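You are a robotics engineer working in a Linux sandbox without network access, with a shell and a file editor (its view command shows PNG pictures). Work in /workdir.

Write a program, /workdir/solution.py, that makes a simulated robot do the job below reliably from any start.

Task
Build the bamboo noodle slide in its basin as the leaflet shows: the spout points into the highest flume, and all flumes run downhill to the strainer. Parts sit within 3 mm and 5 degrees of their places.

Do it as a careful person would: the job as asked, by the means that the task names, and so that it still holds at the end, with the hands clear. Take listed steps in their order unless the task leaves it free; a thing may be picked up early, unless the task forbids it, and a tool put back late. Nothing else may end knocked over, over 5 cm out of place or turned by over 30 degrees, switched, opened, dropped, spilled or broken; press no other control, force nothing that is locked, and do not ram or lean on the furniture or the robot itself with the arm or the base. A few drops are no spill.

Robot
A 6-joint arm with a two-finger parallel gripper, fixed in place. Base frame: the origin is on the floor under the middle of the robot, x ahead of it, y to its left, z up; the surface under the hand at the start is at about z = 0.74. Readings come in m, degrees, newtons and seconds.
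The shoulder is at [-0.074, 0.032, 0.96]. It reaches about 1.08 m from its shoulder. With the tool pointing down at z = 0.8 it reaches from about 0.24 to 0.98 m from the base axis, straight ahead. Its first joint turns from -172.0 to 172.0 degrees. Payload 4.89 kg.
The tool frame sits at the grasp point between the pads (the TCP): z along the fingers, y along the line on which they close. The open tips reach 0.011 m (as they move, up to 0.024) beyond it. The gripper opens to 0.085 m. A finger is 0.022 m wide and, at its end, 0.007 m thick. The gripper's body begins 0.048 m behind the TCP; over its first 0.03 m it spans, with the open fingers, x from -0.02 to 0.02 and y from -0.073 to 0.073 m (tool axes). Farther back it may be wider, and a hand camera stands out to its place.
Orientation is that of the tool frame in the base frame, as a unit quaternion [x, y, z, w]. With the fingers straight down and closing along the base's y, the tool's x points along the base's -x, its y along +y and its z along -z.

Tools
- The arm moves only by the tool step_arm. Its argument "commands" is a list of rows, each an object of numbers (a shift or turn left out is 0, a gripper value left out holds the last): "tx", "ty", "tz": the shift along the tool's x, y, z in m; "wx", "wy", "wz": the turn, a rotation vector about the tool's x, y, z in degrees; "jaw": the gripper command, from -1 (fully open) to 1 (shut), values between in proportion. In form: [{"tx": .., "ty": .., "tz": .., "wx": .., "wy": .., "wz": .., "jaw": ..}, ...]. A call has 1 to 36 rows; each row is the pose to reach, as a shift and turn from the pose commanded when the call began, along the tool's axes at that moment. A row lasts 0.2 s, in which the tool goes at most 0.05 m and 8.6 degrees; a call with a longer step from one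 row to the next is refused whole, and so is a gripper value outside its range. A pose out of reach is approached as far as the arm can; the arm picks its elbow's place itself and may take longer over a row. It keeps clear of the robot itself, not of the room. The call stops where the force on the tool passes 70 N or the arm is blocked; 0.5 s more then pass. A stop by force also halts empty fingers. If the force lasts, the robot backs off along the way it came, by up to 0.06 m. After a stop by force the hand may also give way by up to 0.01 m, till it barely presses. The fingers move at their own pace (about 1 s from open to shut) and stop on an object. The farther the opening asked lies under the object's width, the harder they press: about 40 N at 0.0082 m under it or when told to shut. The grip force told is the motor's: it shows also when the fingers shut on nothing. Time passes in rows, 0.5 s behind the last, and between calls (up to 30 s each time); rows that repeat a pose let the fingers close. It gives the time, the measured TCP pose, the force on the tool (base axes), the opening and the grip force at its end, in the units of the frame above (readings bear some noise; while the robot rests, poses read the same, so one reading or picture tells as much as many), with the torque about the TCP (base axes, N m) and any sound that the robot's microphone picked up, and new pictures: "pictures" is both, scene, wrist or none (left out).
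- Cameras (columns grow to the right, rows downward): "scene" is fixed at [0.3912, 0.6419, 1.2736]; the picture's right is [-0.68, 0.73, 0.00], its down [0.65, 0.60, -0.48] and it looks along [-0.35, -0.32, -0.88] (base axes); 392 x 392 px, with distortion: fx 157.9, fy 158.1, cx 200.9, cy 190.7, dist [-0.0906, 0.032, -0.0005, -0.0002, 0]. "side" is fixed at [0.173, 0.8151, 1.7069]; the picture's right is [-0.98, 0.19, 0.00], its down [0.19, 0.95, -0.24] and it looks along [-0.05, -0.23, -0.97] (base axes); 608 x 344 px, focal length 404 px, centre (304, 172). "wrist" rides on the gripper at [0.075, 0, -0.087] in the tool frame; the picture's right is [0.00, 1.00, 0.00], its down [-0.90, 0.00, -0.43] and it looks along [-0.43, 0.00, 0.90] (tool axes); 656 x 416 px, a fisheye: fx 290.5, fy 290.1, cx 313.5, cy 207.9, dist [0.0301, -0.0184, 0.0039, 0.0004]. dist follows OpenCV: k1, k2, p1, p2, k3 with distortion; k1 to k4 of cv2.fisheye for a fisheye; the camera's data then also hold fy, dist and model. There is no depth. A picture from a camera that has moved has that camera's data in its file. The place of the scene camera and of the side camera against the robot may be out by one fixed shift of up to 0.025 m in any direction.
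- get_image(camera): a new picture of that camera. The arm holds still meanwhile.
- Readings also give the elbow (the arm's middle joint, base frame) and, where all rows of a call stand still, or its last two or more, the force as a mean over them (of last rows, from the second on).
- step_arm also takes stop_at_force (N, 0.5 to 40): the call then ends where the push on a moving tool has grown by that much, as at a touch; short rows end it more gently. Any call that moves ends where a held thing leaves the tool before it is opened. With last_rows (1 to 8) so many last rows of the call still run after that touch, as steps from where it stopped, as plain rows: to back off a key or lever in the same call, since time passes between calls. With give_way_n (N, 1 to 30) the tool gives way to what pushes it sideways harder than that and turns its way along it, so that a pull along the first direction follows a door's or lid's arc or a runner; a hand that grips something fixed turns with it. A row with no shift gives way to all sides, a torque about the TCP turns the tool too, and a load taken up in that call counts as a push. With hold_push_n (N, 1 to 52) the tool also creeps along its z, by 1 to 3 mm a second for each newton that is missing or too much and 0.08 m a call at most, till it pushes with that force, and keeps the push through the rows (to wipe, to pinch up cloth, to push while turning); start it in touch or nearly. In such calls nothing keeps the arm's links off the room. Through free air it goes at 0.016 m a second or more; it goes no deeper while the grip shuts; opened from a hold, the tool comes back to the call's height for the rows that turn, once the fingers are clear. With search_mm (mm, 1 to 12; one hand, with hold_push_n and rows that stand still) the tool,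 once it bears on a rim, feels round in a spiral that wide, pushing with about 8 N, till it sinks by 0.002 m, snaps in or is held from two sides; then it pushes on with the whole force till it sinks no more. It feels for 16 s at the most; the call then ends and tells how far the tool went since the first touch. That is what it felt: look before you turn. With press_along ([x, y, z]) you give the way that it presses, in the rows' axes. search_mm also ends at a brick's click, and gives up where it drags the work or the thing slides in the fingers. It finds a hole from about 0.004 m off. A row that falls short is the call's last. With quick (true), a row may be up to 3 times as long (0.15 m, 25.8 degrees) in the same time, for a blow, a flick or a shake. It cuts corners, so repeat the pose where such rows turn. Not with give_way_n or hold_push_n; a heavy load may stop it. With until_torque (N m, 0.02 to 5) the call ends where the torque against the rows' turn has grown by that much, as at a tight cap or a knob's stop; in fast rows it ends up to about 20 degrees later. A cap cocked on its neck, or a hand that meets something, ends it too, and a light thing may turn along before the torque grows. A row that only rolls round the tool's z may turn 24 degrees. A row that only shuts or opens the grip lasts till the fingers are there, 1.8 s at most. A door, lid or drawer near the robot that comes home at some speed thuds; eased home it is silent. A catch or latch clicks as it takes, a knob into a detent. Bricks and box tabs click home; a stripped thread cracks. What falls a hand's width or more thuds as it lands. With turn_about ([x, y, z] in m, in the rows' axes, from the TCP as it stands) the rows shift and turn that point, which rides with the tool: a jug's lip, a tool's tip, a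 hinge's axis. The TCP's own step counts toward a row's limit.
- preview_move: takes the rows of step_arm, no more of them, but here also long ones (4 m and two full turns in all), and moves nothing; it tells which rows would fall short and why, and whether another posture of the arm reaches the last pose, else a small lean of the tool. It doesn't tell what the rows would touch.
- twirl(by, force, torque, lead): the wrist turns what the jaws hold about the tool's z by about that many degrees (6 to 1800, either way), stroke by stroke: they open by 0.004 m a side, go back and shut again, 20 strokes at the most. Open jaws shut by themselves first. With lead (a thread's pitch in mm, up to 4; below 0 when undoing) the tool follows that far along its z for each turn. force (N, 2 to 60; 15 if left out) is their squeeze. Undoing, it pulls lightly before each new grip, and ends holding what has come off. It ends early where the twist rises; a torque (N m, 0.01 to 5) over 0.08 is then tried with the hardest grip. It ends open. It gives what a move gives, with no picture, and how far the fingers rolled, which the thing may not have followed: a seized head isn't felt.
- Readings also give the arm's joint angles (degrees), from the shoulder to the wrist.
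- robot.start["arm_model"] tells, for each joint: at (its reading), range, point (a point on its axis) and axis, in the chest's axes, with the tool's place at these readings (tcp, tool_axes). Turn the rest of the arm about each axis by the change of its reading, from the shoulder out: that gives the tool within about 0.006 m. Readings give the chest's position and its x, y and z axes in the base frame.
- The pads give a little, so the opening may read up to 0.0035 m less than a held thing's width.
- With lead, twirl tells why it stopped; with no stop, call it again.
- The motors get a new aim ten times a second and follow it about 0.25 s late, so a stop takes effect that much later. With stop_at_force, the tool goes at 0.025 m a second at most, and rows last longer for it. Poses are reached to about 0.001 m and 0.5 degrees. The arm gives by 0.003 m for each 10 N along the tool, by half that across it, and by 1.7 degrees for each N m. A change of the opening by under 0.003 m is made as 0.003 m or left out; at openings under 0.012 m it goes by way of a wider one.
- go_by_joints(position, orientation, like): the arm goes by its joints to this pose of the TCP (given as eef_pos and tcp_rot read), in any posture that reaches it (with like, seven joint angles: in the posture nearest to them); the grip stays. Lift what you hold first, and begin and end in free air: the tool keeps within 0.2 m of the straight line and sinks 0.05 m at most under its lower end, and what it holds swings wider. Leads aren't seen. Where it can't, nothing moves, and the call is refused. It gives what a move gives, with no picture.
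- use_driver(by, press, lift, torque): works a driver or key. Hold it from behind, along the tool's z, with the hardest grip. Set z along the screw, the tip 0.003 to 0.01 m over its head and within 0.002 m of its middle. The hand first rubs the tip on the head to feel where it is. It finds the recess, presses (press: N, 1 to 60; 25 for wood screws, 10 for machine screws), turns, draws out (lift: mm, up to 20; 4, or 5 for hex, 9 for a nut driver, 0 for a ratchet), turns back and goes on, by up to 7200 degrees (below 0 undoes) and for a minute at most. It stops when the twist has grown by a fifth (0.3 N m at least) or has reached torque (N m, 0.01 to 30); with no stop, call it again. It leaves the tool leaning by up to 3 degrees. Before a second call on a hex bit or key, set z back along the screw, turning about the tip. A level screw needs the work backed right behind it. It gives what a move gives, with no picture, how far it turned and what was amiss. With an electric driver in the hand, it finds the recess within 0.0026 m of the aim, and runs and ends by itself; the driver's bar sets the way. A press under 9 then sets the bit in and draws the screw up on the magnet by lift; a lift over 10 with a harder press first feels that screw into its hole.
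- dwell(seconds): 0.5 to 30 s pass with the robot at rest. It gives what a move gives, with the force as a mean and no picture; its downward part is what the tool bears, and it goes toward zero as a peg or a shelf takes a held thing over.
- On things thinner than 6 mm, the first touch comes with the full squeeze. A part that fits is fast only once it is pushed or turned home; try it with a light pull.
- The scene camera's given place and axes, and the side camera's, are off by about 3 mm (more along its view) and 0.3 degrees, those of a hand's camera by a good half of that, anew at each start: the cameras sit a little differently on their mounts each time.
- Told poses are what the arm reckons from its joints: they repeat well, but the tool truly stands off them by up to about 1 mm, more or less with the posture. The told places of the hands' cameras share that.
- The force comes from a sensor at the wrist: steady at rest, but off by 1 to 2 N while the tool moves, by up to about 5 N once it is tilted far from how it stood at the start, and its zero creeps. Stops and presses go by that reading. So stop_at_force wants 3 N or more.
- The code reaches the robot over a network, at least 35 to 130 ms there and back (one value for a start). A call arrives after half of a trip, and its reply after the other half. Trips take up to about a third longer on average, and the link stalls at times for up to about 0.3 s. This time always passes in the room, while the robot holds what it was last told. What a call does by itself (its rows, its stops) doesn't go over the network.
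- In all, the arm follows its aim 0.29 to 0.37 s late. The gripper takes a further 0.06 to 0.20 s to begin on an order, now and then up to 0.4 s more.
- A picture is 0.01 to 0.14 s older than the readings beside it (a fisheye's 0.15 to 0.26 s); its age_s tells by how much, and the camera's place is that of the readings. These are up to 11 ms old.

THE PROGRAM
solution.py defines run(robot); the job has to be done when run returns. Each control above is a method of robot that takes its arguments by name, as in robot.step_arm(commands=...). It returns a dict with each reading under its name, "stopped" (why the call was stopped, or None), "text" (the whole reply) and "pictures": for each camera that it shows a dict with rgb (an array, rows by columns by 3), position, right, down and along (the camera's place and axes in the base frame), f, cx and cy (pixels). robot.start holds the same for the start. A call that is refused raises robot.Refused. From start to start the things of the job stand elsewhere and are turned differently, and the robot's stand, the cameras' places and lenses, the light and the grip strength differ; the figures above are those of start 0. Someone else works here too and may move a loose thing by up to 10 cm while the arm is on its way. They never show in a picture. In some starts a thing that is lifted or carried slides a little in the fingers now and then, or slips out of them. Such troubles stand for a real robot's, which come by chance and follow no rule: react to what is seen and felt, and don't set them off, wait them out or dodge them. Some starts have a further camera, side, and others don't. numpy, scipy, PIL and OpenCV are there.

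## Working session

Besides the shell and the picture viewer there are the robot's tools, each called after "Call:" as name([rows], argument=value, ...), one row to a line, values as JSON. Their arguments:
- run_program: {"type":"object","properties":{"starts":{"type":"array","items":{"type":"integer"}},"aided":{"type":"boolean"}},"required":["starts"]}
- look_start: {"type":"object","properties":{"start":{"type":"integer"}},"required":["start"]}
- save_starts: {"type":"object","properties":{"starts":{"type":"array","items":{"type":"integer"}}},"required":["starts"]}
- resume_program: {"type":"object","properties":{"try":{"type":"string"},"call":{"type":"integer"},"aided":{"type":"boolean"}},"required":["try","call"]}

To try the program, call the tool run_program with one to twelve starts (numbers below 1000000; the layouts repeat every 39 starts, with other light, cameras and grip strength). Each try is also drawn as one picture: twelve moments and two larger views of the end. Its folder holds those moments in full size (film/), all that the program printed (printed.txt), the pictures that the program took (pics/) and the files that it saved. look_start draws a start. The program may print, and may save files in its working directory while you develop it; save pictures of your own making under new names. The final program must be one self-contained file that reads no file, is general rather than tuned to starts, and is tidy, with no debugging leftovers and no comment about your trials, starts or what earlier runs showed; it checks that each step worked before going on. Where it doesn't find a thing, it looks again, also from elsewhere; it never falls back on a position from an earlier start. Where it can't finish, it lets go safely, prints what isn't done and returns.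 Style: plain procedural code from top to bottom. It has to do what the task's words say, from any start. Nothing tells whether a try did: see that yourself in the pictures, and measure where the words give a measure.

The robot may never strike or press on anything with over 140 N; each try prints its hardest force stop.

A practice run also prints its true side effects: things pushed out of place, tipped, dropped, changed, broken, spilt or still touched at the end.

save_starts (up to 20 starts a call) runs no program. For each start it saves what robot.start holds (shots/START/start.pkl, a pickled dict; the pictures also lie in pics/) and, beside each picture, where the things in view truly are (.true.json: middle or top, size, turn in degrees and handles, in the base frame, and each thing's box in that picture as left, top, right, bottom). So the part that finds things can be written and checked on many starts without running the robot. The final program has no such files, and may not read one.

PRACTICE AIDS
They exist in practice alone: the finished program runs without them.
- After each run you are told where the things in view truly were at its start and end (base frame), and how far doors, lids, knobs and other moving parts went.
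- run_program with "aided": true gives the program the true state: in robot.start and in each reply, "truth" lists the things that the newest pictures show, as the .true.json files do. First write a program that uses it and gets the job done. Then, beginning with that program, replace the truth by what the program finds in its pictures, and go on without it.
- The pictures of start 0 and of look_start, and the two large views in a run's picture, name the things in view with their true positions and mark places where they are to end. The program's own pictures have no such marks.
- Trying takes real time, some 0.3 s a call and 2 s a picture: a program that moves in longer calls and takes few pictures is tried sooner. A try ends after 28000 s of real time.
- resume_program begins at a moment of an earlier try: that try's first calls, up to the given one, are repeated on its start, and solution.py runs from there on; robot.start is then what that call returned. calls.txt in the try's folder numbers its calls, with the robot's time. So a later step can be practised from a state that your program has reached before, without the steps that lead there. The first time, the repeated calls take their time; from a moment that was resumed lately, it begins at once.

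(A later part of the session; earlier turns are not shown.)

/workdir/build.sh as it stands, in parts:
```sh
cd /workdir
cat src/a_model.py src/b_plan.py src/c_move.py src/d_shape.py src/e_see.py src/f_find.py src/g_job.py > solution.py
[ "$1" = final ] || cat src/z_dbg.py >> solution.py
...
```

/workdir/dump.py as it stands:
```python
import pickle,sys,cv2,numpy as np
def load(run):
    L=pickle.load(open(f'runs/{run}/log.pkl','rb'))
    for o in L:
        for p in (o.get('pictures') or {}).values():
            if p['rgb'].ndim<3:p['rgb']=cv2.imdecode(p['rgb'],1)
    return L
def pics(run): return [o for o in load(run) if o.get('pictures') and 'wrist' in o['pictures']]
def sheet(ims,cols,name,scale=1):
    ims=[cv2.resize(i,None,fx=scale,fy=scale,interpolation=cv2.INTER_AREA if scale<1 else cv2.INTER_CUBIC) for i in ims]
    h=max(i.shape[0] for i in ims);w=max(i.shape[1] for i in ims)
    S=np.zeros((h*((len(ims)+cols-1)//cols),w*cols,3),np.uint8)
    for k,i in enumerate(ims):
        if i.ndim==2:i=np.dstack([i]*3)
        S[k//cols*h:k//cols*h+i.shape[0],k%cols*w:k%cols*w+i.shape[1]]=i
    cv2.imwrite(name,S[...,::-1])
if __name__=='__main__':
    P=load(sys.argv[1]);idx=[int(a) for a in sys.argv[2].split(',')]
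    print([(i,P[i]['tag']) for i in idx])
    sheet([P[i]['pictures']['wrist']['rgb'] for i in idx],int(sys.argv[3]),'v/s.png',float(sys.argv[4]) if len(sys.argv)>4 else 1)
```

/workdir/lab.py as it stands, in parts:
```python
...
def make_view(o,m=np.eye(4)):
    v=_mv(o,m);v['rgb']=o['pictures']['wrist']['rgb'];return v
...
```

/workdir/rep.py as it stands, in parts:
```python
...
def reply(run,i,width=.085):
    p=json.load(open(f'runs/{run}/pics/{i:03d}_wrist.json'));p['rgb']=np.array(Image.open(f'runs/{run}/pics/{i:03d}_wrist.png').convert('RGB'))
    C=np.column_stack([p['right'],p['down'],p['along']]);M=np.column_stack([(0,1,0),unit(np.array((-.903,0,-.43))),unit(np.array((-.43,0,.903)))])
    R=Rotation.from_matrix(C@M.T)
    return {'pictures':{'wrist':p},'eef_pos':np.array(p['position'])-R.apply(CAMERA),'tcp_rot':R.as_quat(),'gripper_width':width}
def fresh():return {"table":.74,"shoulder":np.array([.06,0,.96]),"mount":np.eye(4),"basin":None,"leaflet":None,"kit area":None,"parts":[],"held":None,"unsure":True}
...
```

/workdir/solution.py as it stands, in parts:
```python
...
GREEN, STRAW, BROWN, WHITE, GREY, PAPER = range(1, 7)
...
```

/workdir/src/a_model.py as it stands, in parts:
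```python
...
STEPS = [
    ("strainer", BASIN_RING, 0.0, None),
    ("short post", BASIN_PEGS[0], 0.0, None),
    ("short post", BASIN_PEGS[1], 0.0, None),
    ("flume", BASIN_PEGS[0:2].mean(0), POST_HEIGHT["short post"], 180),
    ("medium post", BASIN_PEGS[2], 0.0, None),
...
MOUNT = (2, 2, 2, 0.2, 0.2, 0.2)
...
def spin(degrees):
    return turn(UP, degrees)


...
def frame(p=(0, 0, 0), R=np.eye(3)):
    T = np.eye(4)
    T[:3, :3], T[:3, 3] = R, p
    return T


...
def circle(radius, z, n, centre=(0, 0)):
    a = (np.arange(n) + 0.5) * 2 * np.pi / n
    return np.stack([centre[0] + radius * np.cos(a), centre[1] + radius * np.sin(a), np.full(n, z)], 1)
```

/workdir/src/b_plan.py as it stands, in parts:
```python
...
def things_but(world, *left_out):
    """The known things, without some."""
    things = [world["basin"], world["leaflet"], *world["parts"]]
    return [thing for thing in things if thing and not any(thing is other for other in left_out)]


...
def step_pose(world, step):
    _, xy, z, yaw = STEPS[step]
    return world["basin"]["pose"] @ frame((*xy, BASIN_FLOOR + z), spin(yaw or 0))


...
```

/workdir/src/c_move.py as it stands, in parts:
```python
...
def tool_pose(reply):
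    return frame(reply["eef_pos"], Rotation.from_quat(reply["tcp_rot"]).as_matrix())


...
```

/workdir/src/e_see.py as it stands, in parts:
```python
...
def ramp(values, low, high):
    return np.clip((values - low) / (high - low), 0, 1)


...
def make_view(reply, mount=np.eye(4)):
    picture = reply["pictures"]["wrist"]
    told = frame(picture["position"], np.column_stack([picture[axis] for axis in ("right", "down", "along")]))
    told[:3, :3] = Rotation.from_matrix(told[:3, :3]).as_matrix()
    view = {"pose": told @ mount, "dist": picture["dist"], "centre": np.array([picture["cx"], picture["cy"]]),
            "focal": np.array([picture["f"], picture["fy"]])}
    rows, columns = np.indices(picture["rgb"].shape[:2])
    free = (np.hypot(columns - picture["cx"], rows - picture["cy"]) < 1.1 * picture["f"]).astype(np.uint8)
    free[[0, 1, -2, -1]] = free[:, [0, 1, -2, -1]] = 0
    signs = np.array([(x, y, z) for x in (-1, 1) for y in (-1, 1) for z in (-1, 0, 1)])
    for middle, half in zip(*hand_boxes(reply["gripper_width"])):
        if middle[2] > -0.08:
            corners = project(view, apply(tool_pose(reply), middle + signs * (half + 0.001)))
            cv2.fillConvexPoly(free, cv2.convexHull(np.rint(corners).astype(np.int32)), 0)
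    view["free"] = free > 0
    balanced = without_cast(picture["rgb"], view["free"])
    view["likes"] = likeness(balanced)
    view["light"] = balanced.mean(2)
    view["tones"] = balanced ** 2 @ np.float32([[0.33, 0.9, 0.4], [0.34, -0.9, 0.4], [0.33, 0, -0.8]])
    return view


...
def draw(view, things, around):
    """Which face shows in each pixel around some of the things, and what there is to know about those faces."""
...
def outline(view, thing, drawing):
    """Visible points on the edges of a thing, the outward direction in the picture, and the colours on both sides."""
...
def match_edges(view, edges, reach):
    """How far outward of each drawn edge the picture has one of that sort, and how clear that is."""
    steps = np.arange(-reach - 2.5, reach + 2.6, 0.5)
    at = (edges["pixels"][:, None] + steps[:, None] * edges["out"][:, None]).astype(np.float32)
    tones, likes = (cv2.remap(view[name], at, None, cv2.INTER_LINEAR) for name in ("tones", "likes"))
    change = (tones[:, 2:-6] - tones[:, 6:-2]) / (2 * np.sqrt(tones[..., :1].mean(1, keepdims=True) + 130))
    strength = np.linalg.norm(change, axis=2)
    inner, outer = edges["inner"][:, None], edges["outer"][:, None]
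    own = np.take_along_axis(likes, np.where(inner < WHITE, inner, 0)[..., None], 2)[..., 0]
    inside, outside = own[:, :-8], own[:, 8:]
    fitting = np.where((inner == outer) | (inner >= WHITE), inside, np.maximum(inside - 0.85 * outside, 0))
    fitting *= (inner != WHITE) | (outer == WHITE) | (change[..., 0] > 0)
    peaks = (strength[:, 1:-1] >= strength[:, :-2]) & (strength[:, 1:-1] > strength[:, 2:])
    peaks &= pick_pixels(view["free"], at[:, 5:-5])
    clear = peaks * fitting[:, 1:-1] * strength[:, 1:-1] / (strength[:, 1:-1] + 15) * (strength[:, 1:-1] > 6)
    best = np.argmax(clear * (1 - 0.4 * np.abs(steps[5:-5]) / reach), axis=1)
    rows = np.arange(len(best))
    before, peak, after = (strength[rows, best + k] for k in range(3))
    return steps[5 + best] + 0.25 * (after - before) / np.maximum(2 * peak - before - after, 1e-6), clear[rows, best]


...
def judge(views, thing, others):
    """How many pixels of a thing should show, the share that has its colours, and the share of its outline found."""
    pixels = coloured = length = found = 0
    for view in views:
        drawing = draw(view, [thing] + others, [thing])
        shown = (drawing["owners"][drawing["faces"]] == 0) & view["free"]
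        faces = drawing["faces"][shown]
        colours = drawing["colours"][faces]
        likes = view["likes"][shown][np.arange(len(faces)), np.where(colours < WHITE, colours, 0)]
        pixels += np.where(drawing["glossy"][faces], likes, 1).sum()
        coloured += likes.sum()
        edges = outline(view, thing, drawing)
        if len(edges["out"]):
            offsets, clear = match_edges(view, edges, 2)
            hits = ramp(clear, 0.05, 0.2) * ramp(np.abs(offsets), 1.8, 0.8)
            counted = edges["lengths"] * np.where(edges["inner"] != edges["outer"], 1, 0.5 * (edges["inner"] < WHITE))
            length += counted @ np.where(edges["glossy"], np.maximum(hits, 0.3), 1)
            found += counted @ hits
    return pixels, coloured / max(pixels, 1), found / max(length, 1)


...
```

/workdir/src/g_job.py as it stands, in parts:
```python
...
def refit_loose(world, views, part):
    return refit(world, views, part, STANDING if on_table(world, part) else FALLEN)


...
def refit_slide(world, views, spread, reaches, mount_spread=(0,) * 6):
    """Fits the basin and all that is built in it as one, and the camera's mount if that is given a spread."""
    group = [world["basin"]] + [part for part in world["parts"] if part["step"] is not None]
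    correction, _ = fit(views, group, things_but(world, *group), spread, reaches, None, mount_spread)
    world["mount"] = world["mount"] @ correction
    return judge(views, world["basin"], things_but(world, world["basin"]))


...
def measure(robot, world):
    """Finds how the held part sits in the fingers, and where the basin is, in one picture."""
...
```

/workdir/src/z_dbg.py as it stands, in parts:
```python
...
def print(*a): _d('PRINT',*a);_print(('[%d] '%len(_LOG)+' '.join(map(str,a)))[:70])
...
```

View /workdir/v/s.png

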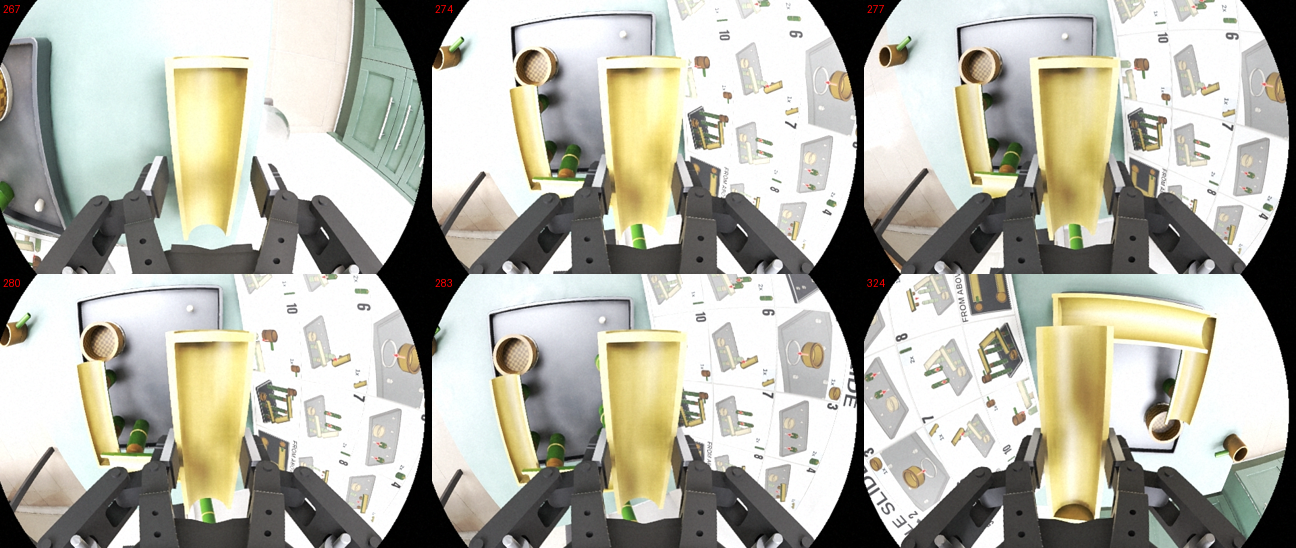

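```bash
cd /workdir && grep -n "def overlay" -A16 lab.py | head -30; cat > t_d.py <<'E'
from rep import *
import rep
np.set_printoptions(suppress=True,precision=2,linewidth=160)
r='031_start2005';w=fresh()
w['basin']={'kind':'basin','pose':frame((.188,.657,.74),spin(-100))}
w['leaflet']={'kind':'leaflet','pose':frame((.3395,.629,.74),spin(-90))}
w['parts']=[{'kind':STEPS[s][0],'pose':step_pose(w,s),'step':s} for s in range(9)]
V=[make_view(reply(r,i,.085)) for i in (296,299,302,305,308)]+[make_view(reply(r,261,.036))]
refit_slide(w,V,(5,5,0,0,0,2),(5,3,2,2),MOUNT)
p={'kind':'flume','pose':frame((.203,.920,.74),spin(2)),'step':None};w['parts'].append(p)
for i in (264,267):
    o=reply(r,i,.058);v=make_view(o,w['mount']);print(refit_loose(w,[v],p),p['pose'][:3,3]*1000,p.get('rating'))
H=np.linalg.inv(tool_pose(o))@p['pose']
def mv(T):return np.r_[T[:3,3]*1000,Rotation.from_matrix(T[:3,:3]).as_rotvec(degrees=True)]
_j=rep.judge
def judge(views,q,o):
    x=_j(views,q,o)
    if q['kind']=='flume' and '-v' in sys.argv and sys._getframe(1).f_code.co_name=='refit':print('   ',mv(np.linalg.inv(w['tool']@H)@q['pose']),np.array(x))
    return x
rep.judge=judge
class R:
    def step_arm(s,**k):return s.o
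rb=R();w.update({'held':p,'in hand':H,'grip':.0415})
for i in (274,277,280,283):
    rb.o=reply(r,i,.0415);measure(rb,w);print(i,mv(np.linalg.inv(H)@w['in hand']),'%.2f'%p['rating'],p['doubt'])
pickle.dump((w,H),open('/tmp/w.pkl','wb'))
E
python t_d.py -v | cut -c1-130 | head -50
```

```text
14:def overlay(view,things,s=3,box=None,only=None):
15-    dr=draw(view,things,things)
16-    im=cv2.resize(view['rgb'].astype(np.uint8),None,fx=s,fy=s,interpolation=cv2.INTER_CUBIC)
17-    fr=cv2.resize(view['free'].astype(np.uint8),None,fx=s,fy=s,interpolation=cv2.INTER_NEAREST)
18-    im[(fr==0)&(cv2.dilate(fr,np.ones((3,3)))>0)]=(0,128,255)
19-    for t in (only or things):
20-        e=outline(view,t,dr)
21-        for p,o in zip(e['pixels'],e['out']):
22-            q=(p+.5)*s-.5
23-            cv2.circle(im,tuple(np.rint(q).astype(int).tolist()),1 if s>2 else 0,(255,0,255),-1)
24-    if box is not None: im=im[max(box[1],0)*s:box[3]*s,max(box[0],0)*s:box[2]*s]
25-    return im
True [202.05 919.37 740.  ] 0.7466557198901804
True [201.69 919.21 740.  ] 0.6272214697989288
    [-0.32  1.22 -0.21  0.5   0.16  0.27] [26880.       0.87     0.5 ]
    [-0.26  1.31 -0.2   0.62  0.1   0.26] [26864.       0.87     0.51]
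    [ 5.57 -0.51 -1.73 -3.32 -7.15 -2.13] [24451.       0.94     0.54]
    [ 1.5   3.01 -7.4  -1.13 -1.64  0.02] [24726.       0.93     0.65]
    [ 0.62  3.37 -8.31 -1.13 -0.59  0.38] [24752.       0.92     0.66]
    [ 0.64  4.45 -8.71  0.32 -0.61  0.26] [24759.       0.92     0.64]
    [ 0.62  0.63 -6.86 -4.83 -0.67  0.72] [24738.       0.92     0.65]
    [  9.1    4.76  -2.18   0.38 -13.48   0.77] [23985.       0.94     0.51]
    [ 0.58  4.32 -8.68  0.15 -0.59  0.28] [24775.       0.92     0.65]
    [ 0.53  6.56 -9.31  3.25 -0.48 -0.01] [24811.       0.92     0.66]
    [ 0.73  1.39 -6.34 -3.2  -1.93  0.07] [25012.       0.92     0.61]
    [ 1.02 -1.55 -5.32 -7.72 -0.86  0.99] [24617.       0.93     0.62]
    [-0.55  5.04 -8.96  1.05 -0.39  0.25] [25104.       0.91     0.6 ]
    [ -4.45   3.9  -13.4   -0.28   9.31   0.06] [23499.       0.92     0.5 ]
    [ 0.56  4.13 -8.67 -0.16 -0.52  0.33] [24754.       0.92     0.65]
    [ 0.64  3.19 -8.21 -1.39 -0.62  0.42] [24746.       0.92     0.66]
    [ 18.74   3.15   4.69  -0.65 -18.69  -0.2 ] [21973.       0.97     0.57]
    [ 0.8   2.47 -7.78 -2.3  -0.8   0.44] [24727.       0.92     0.66]
    [ 1.12  4.26 -8.24  0.43 -1.19 -0.04] [24752.       0.93     0.66]
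    [ 0.47  7.67 -9.52  4.86 -0.45 -0.19] [24832.       0.92     0.65]
274 [ 1.5   3.01 -7.4  -1.13 -1.64  0.02] 0.60 [0.07 0.28 0.99 2.21 0.62 0.17]
    [ 0.21  4.64 -8.7   0.66 -0.08  0.24] [24887.       0.97     0.69]
    [-0.29 -1.23  0.82 -2.83  0.17  0.64] [26873.       0.96     0.9 ]
277 [-0.29 -1.23  0.82 -2.83  0.17  0.64] 0.87 [0.05 0.31 0.6  1.31 0.32 0.17]
    [-0.11 -0.49  0.59 -1.79 -0.1   0.49] [26846.       0.9      0.62]
    [-0.12 -0.4   0.54 -1.68 -0.1   0.48] [26844.       0.9      0.63]
    [ 5.01 -2.39 -0.39 -5.66 -7.2  -2.  ] [24636.       0.96     0.57]
    [-0.15  0.07  0.31 -1.03 -0.05  0.42] [26843.       0.9      0.62]
    [ 4.71 -0.48 -1.94 -3.27 -6.09 -1.77] [24655.       0.96     0.57]
    [ 4.73  1.39 -2.93 -0.8  -6.04 -1.88] [24694.       0.96     0.58]
    [ 4.49 -3.76  0.36 -7.56 -5.92 -1.57] [24679.       0.96     0.57]
    [ 0.06 -1.02  0.96 -2.52 -0.31  0.56] [26827.       0.9      0.64]
    [ 0.27  3.42 -7.65 -0.57 -1.36  0.02] [25082.       0.94     0.64]
    [-0.24  1.88 -0.38  1.45  0.06  0.19] [26850.       0.9      0.61]
    [ 4.99 -2.31 -0.34 -5.48 -6.6  -1.81] [24629.       0.96     0.58]
    [  7.74  -5.36  -0.43 -11.04  -3.36  -0.02] [23154.       0.97     0.68]
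    [ 6.38  0.76 -6.92 -4.35 -1.35  0.46] [23045.       0.97     0.65]
    [ -2.45  -6.41   1.42 -12.43   6.39   5.23] [26397.      0.9     0.5]
    [ 7.5  -3.51 -2.42 -9.   -2.93  0.08] [23097.       0.97     0.72]
280 [ 7.5  -3.51 -2.42 -9.   -2.93  0.08] 0.70 [0.11 0.17 1.5  1.97 0.6  0.11]
    [ 5.9   1.69 -7.96 -3.34 -0.81  0.53] [23076.       0.99     0.6 ]
    [ 4.7  -1.82  0.96 -3.6  -0.34  0.67] [25040.       0.99     0.75]
    [ 0.31 -4.21  2.81 -6.8  -0.39  0.99] [26761.       0.97     0.9 ]
283 [ 0.31 -4.21  2.81 -6.8  -0.39  0.99] 0.88 [0.09 0.06 0.66 1.26 0.36 0.18]
```

```bash
cd /workdir && cat > t_e.py <<'E'
from rep import *
w,H=pickle.load(open('/tmp/w.pkl','rb'));r='031_start2005';ims=[]
for i in (274,277):
    o=reply(r,i,.0415);v=make_view(o,w['mount']);p=w['held'];p['pose']=tool_pose(o)@H
    rgb=o['pictures']['wrist']['rgb']
    red,_,blue=rgb[v['free']&(rgb.min(2)>40)&(rgb.max(2)<248)].T.astype(float);print(np.quantile(np.log(red/blue),.3),len(red),rgb[130,[250,254,258,262,266,372,376,380,384]].tolist())
    e=outline(v,p,draw(v,things_but(w),[p]));off,cl=match_edges(v,e,2);hit=ramp(cl,.05,.2)*ramp(abs(off),1.8,.8)
    for im in (rgb,(np.dstack([v['likes'][...,2],v['likes'][...,1],v['likes'][...,0]])*255).astype(np.uint8)):
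        im=cv2.resize(im,None,fx=2,fy=2)
        if im is not None:
            for q,h in zip(e['pixels'],hit):cv2.circle(im,tuple(np.rint(q*2+.5).astype(int).tolist()),1,(0,160,0) if h>.5 else (0,0,0),-1)
        ims.append(im[150:740,470:800])
Image.fromarray(np.hstack(ims)).save('v/s.png')
E
python t_e.py
```

```text
-0.019705071079332444 66468 [[196, 197, 204], [255, 255, 247], [255, 255, 249], [255, 255, 249], [255, 243, 180], [255, 255, 178], [255, 255, 233], [255, 255, 241], [254, 255, 248]]
-0.040821994520255166 109675 [[173, 175, 184], [228, 226, 208], [254, 254, 217], [255, 255, 218], [209, 191, 127], [243, 230, 163], [255, 254, 210], [255, 255, 213], [254, 255, 224]]
```

View /workdir/v/s.png

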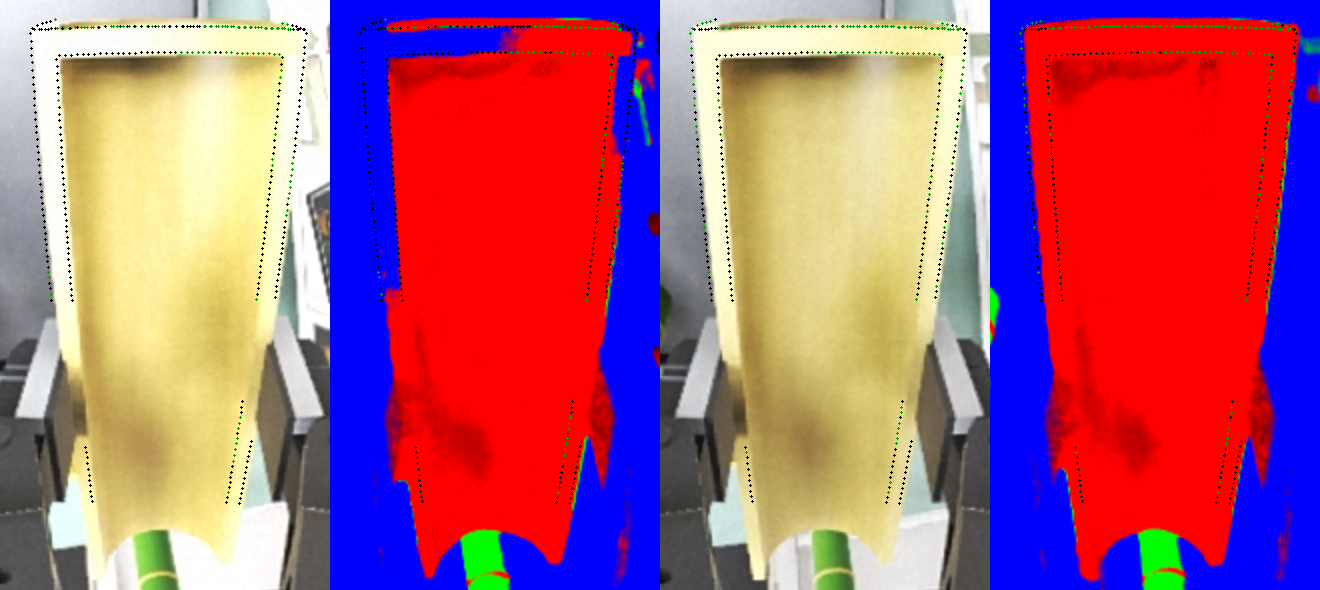

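```bash
cd /workdir && cp solution.py /workdir/sol_031.py.txt && cp src/e_see.py /tmp/e_see_old.py && python - <<'E'
s=open('src/e_see.py').read()
s=s.replace('''    view["light"] = balanced.mean(2)
''','''    view["light"] = balanced.mean(2)
    view["burnt"] = ramp(picture["rgb"][..., :2].min(2).astype(np.float32), 242, 250)  # may be pale straw
''')
s=s.replace('''    tones, likes = (cv2.remap(view[name], at, None, cv2.INTER_LINEAR) for name in ("tones", "likes"))
''','''    tones, likes, burnt = (cv2.remap(view[name], at, None, cv2.INTER_LINEAR) for name in ("tones", "likes", "burnt"))
''')
s=s.replace('''    inside, outside = own[:, :-8], own[:, 8:]
''','''    inside, outside = np.maximum(own, burnt * (inner == STRAW))[:, :-8], own[:, 8:]
''')
s=s.replace('''        pixels += np.where(drawing["glossy"][faces], likes, 1).sum()
''','''        bleached = (view["burnt"][shown] > 0.5) & (colours == STRAW) & (drawing["normals"][faces, 2] > 0.9)
        pixels += np.where(drawing["glossy"][faces] | bleached, likes, 1).sum()
''')
open('src/e_see.py','w').write(s)
E
python t_d.py -v | cut -c1-130 | head -30; cat t_ref.py
```

```text
True [202.16 919.44 740.  ] 0.8525375315718596
True [201.83 919.27 740.  ] 0.737020083105172
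    [-0.4  -0.62  0.72 -1.98  0.17  0.56] [24256.46     0.96     0.78]
    [-0.4  -0.6   0.71 -1.96  0.17  0.55] [24256.46     0.96     0.78]
    [ 2.68 -0.81 -4.15 -5.59 -3.11 -0.22] [23411.06     0.98     0.68]
    [-0.33 -1.54  1.18 -3.26  0.14  0.68] [24225.57     0.96     0.79]
    [-0.33 -1.95  1.38 -3.79  0.15  0.71] [24226.57     0.96     0.8 ]
    [-0.41 -1.3   1.05 -2.92  0.17  0.65] [24268.48     0.96     0.78]
    [-0.32 -4.07  2.77 -6.64  0.01  0.97] [24272.57     0.96     0.82]
    [ 5.31 -0.96  6.31 -2.79 -7.97  0.78] [23979.43     0.97     0.73]
274 [-0.4  -0.62  0.72 -1.98  0.17  0.56] 0.75 [0.07 0.15 0.55 1.47 0.35 0.15]
    [-0.34 -0.93  0.7  -2.42  0.17  0.59] [26842.07     0.96     0.9 ]
    [-0.16 -1.01  0.76 -2.52  0.15  0.59] [26792.55     0.97     0.93]
277 [-0.16 -1.01  0.76 -2.52  0.15  0.59] 0.90 [0.07 0.13 0.55 1.29 0.32 0.13]
    [-0.23 -1.84  1.29 -3.64  0.05  0.72] [24872.4      0.97     0.83]
    [-0.19 -1.46  1.1  -3.11  0.05  0.66] [24858.98     0.97     0.83]
280 [-0.23 -1.84  1.29 -3.64  0.05  0.72] 0.80 [0.07 0.13 0.61 1.4  0.35 0.14]
    [-0.05 -2.28  1.49 -4.24 -0.15  0.8 ] [26702.71     0.97     0.9 ]
    [-0.05 -2.25  1.48 -4.21 -0.15  0.79] [26703.71     0.97     0.9 ]
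283 [-0.05 -2.28  1.49 -4.24 -0.15  0.8 ] 0.88 [0.07 0.12 0.66 1.39 0.35 0.14]
import pickle,glob,sys,copy
for f in('a_model','b_plan','c_move','d_shape','e_see','f_find'): exec(open(f'src/{f}.py').read())
exec(open('/tmp/g_old.py').read());old=refit
exec(open('src/g_job.py').read());new=refit
R=[]
for d in sorted(sum([glob.glob(f'runs/{a}*') for a in sys.argv[1:]],[])):
    L=pickle.load(open(d+'/log.pkl','rb'))
    for i,o in enumerate(L):
        w=o.get('world')
        if not(w and 'measure<carry' in o['tag'] and w['held'] and o.get('truth')):continue
        p=o['pictures']['wrist'];p['rgb']=cv2.imdecode(p['rgb'],1);take_in(w,o);v=make_view(o,w['mount']);part=w['held'];P0=part['pose'];k=part['kind']
        c=np.array({'flume':(0,0,.025),'spout cup':(.0145,0,.023),'strainer':(0,0,.0173)}.get(k) or (0,0,POST_HEIGHT[k]/2+.0054))
        t=min(o['truth'],key=lambda t:np.linalg.norm(t['centre']-apply(P0,c)))
        closing, axis = w["tool"][:3, 1], part["pose"][:3, 2]
        axis = unit(axis - closing * (axis @ closing));pads = apply(w["tool"], (tip_travel(w["grip"]) - 0.008) * UP)
        axes = frame(pads, np.column_stack([np.cross(closing, axis), closing, axis]));out=[]
        for f in(old,new):
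            part['pose']=P0;part['rating']=0;ok=f(w,[v],part,(3,1,5,3,4,1) if k=='flume' else (3,1,8,.5,4,8),(12,8,5,3,2),axes)
            if not ok or part['doubt'][4]>=.9:part['pose']=P0
            e=(apply(part['pose'],c)-t['centre'])*1000
            out+=[part['rating'],abs(angle_between(part['pose'][:3,2],UP)-t['tilt']),np.linalg.norm(e)]
        R.append(out)
        if max(out[1],out[4])>2.5 or max(out[2],out[5])>3.2:print(d[5:].replace('start',''),i,k[:5],'true %d | %.2f t%.1f e%.1f | %.2f t%.1f e%.1f'%(t['tilt'],*out))
R=np.array(R);print(len(R),np.quantile(R[:,[1,2,4,5]],[.5,.9,.98],axis=0).round(1).tolist())
```

```bash
cd /workdir && ls && cmp solution.py sol_031.py.txt && echo same && wc -l solution.py && diff /tmp/e_see_old.py src/e_see.py; cat build.sh
```

```text
build.sh
chk.py
dump.py
endchk.py
ev.py
lab.py
mkres.py
mont.py
ov.py
ov2.py
pics
pics.py
rep.py
runs
shots
sol_031.py.txt
solution.py
src
start0
t_a.py
t_b.py
t_ba.py
t_ba2.py
t_bias.py
t_c.py
t_cal.py
t_col.py
t_col2.py
t_d.py
t_doubt.py
t_e.py
t_fall.py
t_fall2.py
t_fall3.py
t_find.py
t_find2.py
t_fol.py
t_fol2.py
t_hand.py
t_k.py
t_l.py
t_leap.py
t_low.py
t_m.py
t_one.py
t_plan.py
t_rate.py
t_ref.py
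t_roll.py
t_s.py
t_s2.py
t_self.py
t_self2.py
t_self3.py
t_self4.py
t_slide.py
t_touch.py
t_x.py
t_zoom.py
tab.py
tab2.py
v
vis.py
x1.py
x2.py
x3.py
x4.py
same
1525 solution.py
61a62
>     view["burnt"] = ramp(picture["rgb"][..., :2].min(2).astype(np.float32), 242, 250)  # may be pale straw
137c138
<     tones, likes = (cv2.remap(view[name], at, None, cv2.INTER_LINEAR) for name in ("tones", "likes"))
---
>     tones, likes, burnt = (cv2.remap(view[name], at, None, cv2.INTER_LINEAR) for name in ("tones", "likes", "burnt"))
142c143
<     inside, outside = own[:, :-8], own[:, 8:]
---
>     inside, outside = np.maximum(own, burnt * (inner == STRAW))[:, :-8], own[:, 8:]
214c215,216
<         pixels += np.where(drawing["glossy"][faces], likes, 1).sum()
---
>         bleached = (view["burnt"][shown] > 0.5) & (colours == STRAW) & (drawing["normals"][faces, 2] > 0.9)
>         pixels += np.where(drawing["glossy"][faces] | bleached, likes, 1).sum()
cd /workdir
cat src/a_model.py src/b_plan.py src/c_move.py src/d_shape.py src/e_see.py src/f_find.py src/g_job.py > solution.py
[ "$1" = final ] || cat src/z_dbg.py >> solution.py
[ "$1" = drop ] && cat src/z_drop.py >> solution.py
python -c "import solution"
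```

```bash
cd /workdir && cat endchk.py; ls runs | tail -30; df -h . | tail -1
```

```text
"""python endchk.py < lines 'START: basin x y yaw; 12 x (x y z[ yaw])' in mm, in the order of the reply"""
import sys,numpy as np
from solution import *
K=['short post','short post','flume','medium post','medium post','flume','tall post','tall post','flume','riser','spout cup','strainer']
C={'flume':(0,0,.025),'spout cup':(.0145,0,.023),'strainer':(0,0,.0173)}
for l in sys.stdin:
    if not l.strip():continue
    s,r=l.split(':');V=[list(map(float,x.split())) for x in r.split(';')];b=V[0]
    w={'basin':{'pose':frame((b[0]/1e3,b[1]/1e3,.74),spin(b[2]))}};E=[]
    for i,(k,*_) in enumerate(STEPS):
        T=step_pose(w,i);c=apply(T,np.array(C.get(k) or (0,0,POST_HEIGHT[k]/2+.0054)))*1e3
        v=min([v for v,kk in zip(V[1:],K) if kk==k],key=lambda v:np.linalg.norm(v[:3]-c))
        E.append((np.linalg.norm(v[:3]-c),abs(wrap(v[3]-heading(T[:3,0]))) if k not in ROUND else 0))
    E=np.array(E);print(s,'worst %.1f mm (step %d), %.0f deg'%(E[:,0].max(),E[:,0].argmax()+1,E[:,1].max()))
029_start1019
029_start1020
029_start1021
029_start1022
029_start1023
029_start1024
030_start1025
030_start1026
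030_start1027
030_start1028
030_start1029
030_start1030
030_start1031
030_start1032
030_start1033
030_start1034
030_start1035
030_start1036
031_start2001
031_start2002
031_start2003
031_start2004
031_start2005
031_start2006
031_start2007
031_start2008
031_start2009
031_start2010
031_start2011
031_start2012
/dev/vda        252G   12G   71G  14% /
```

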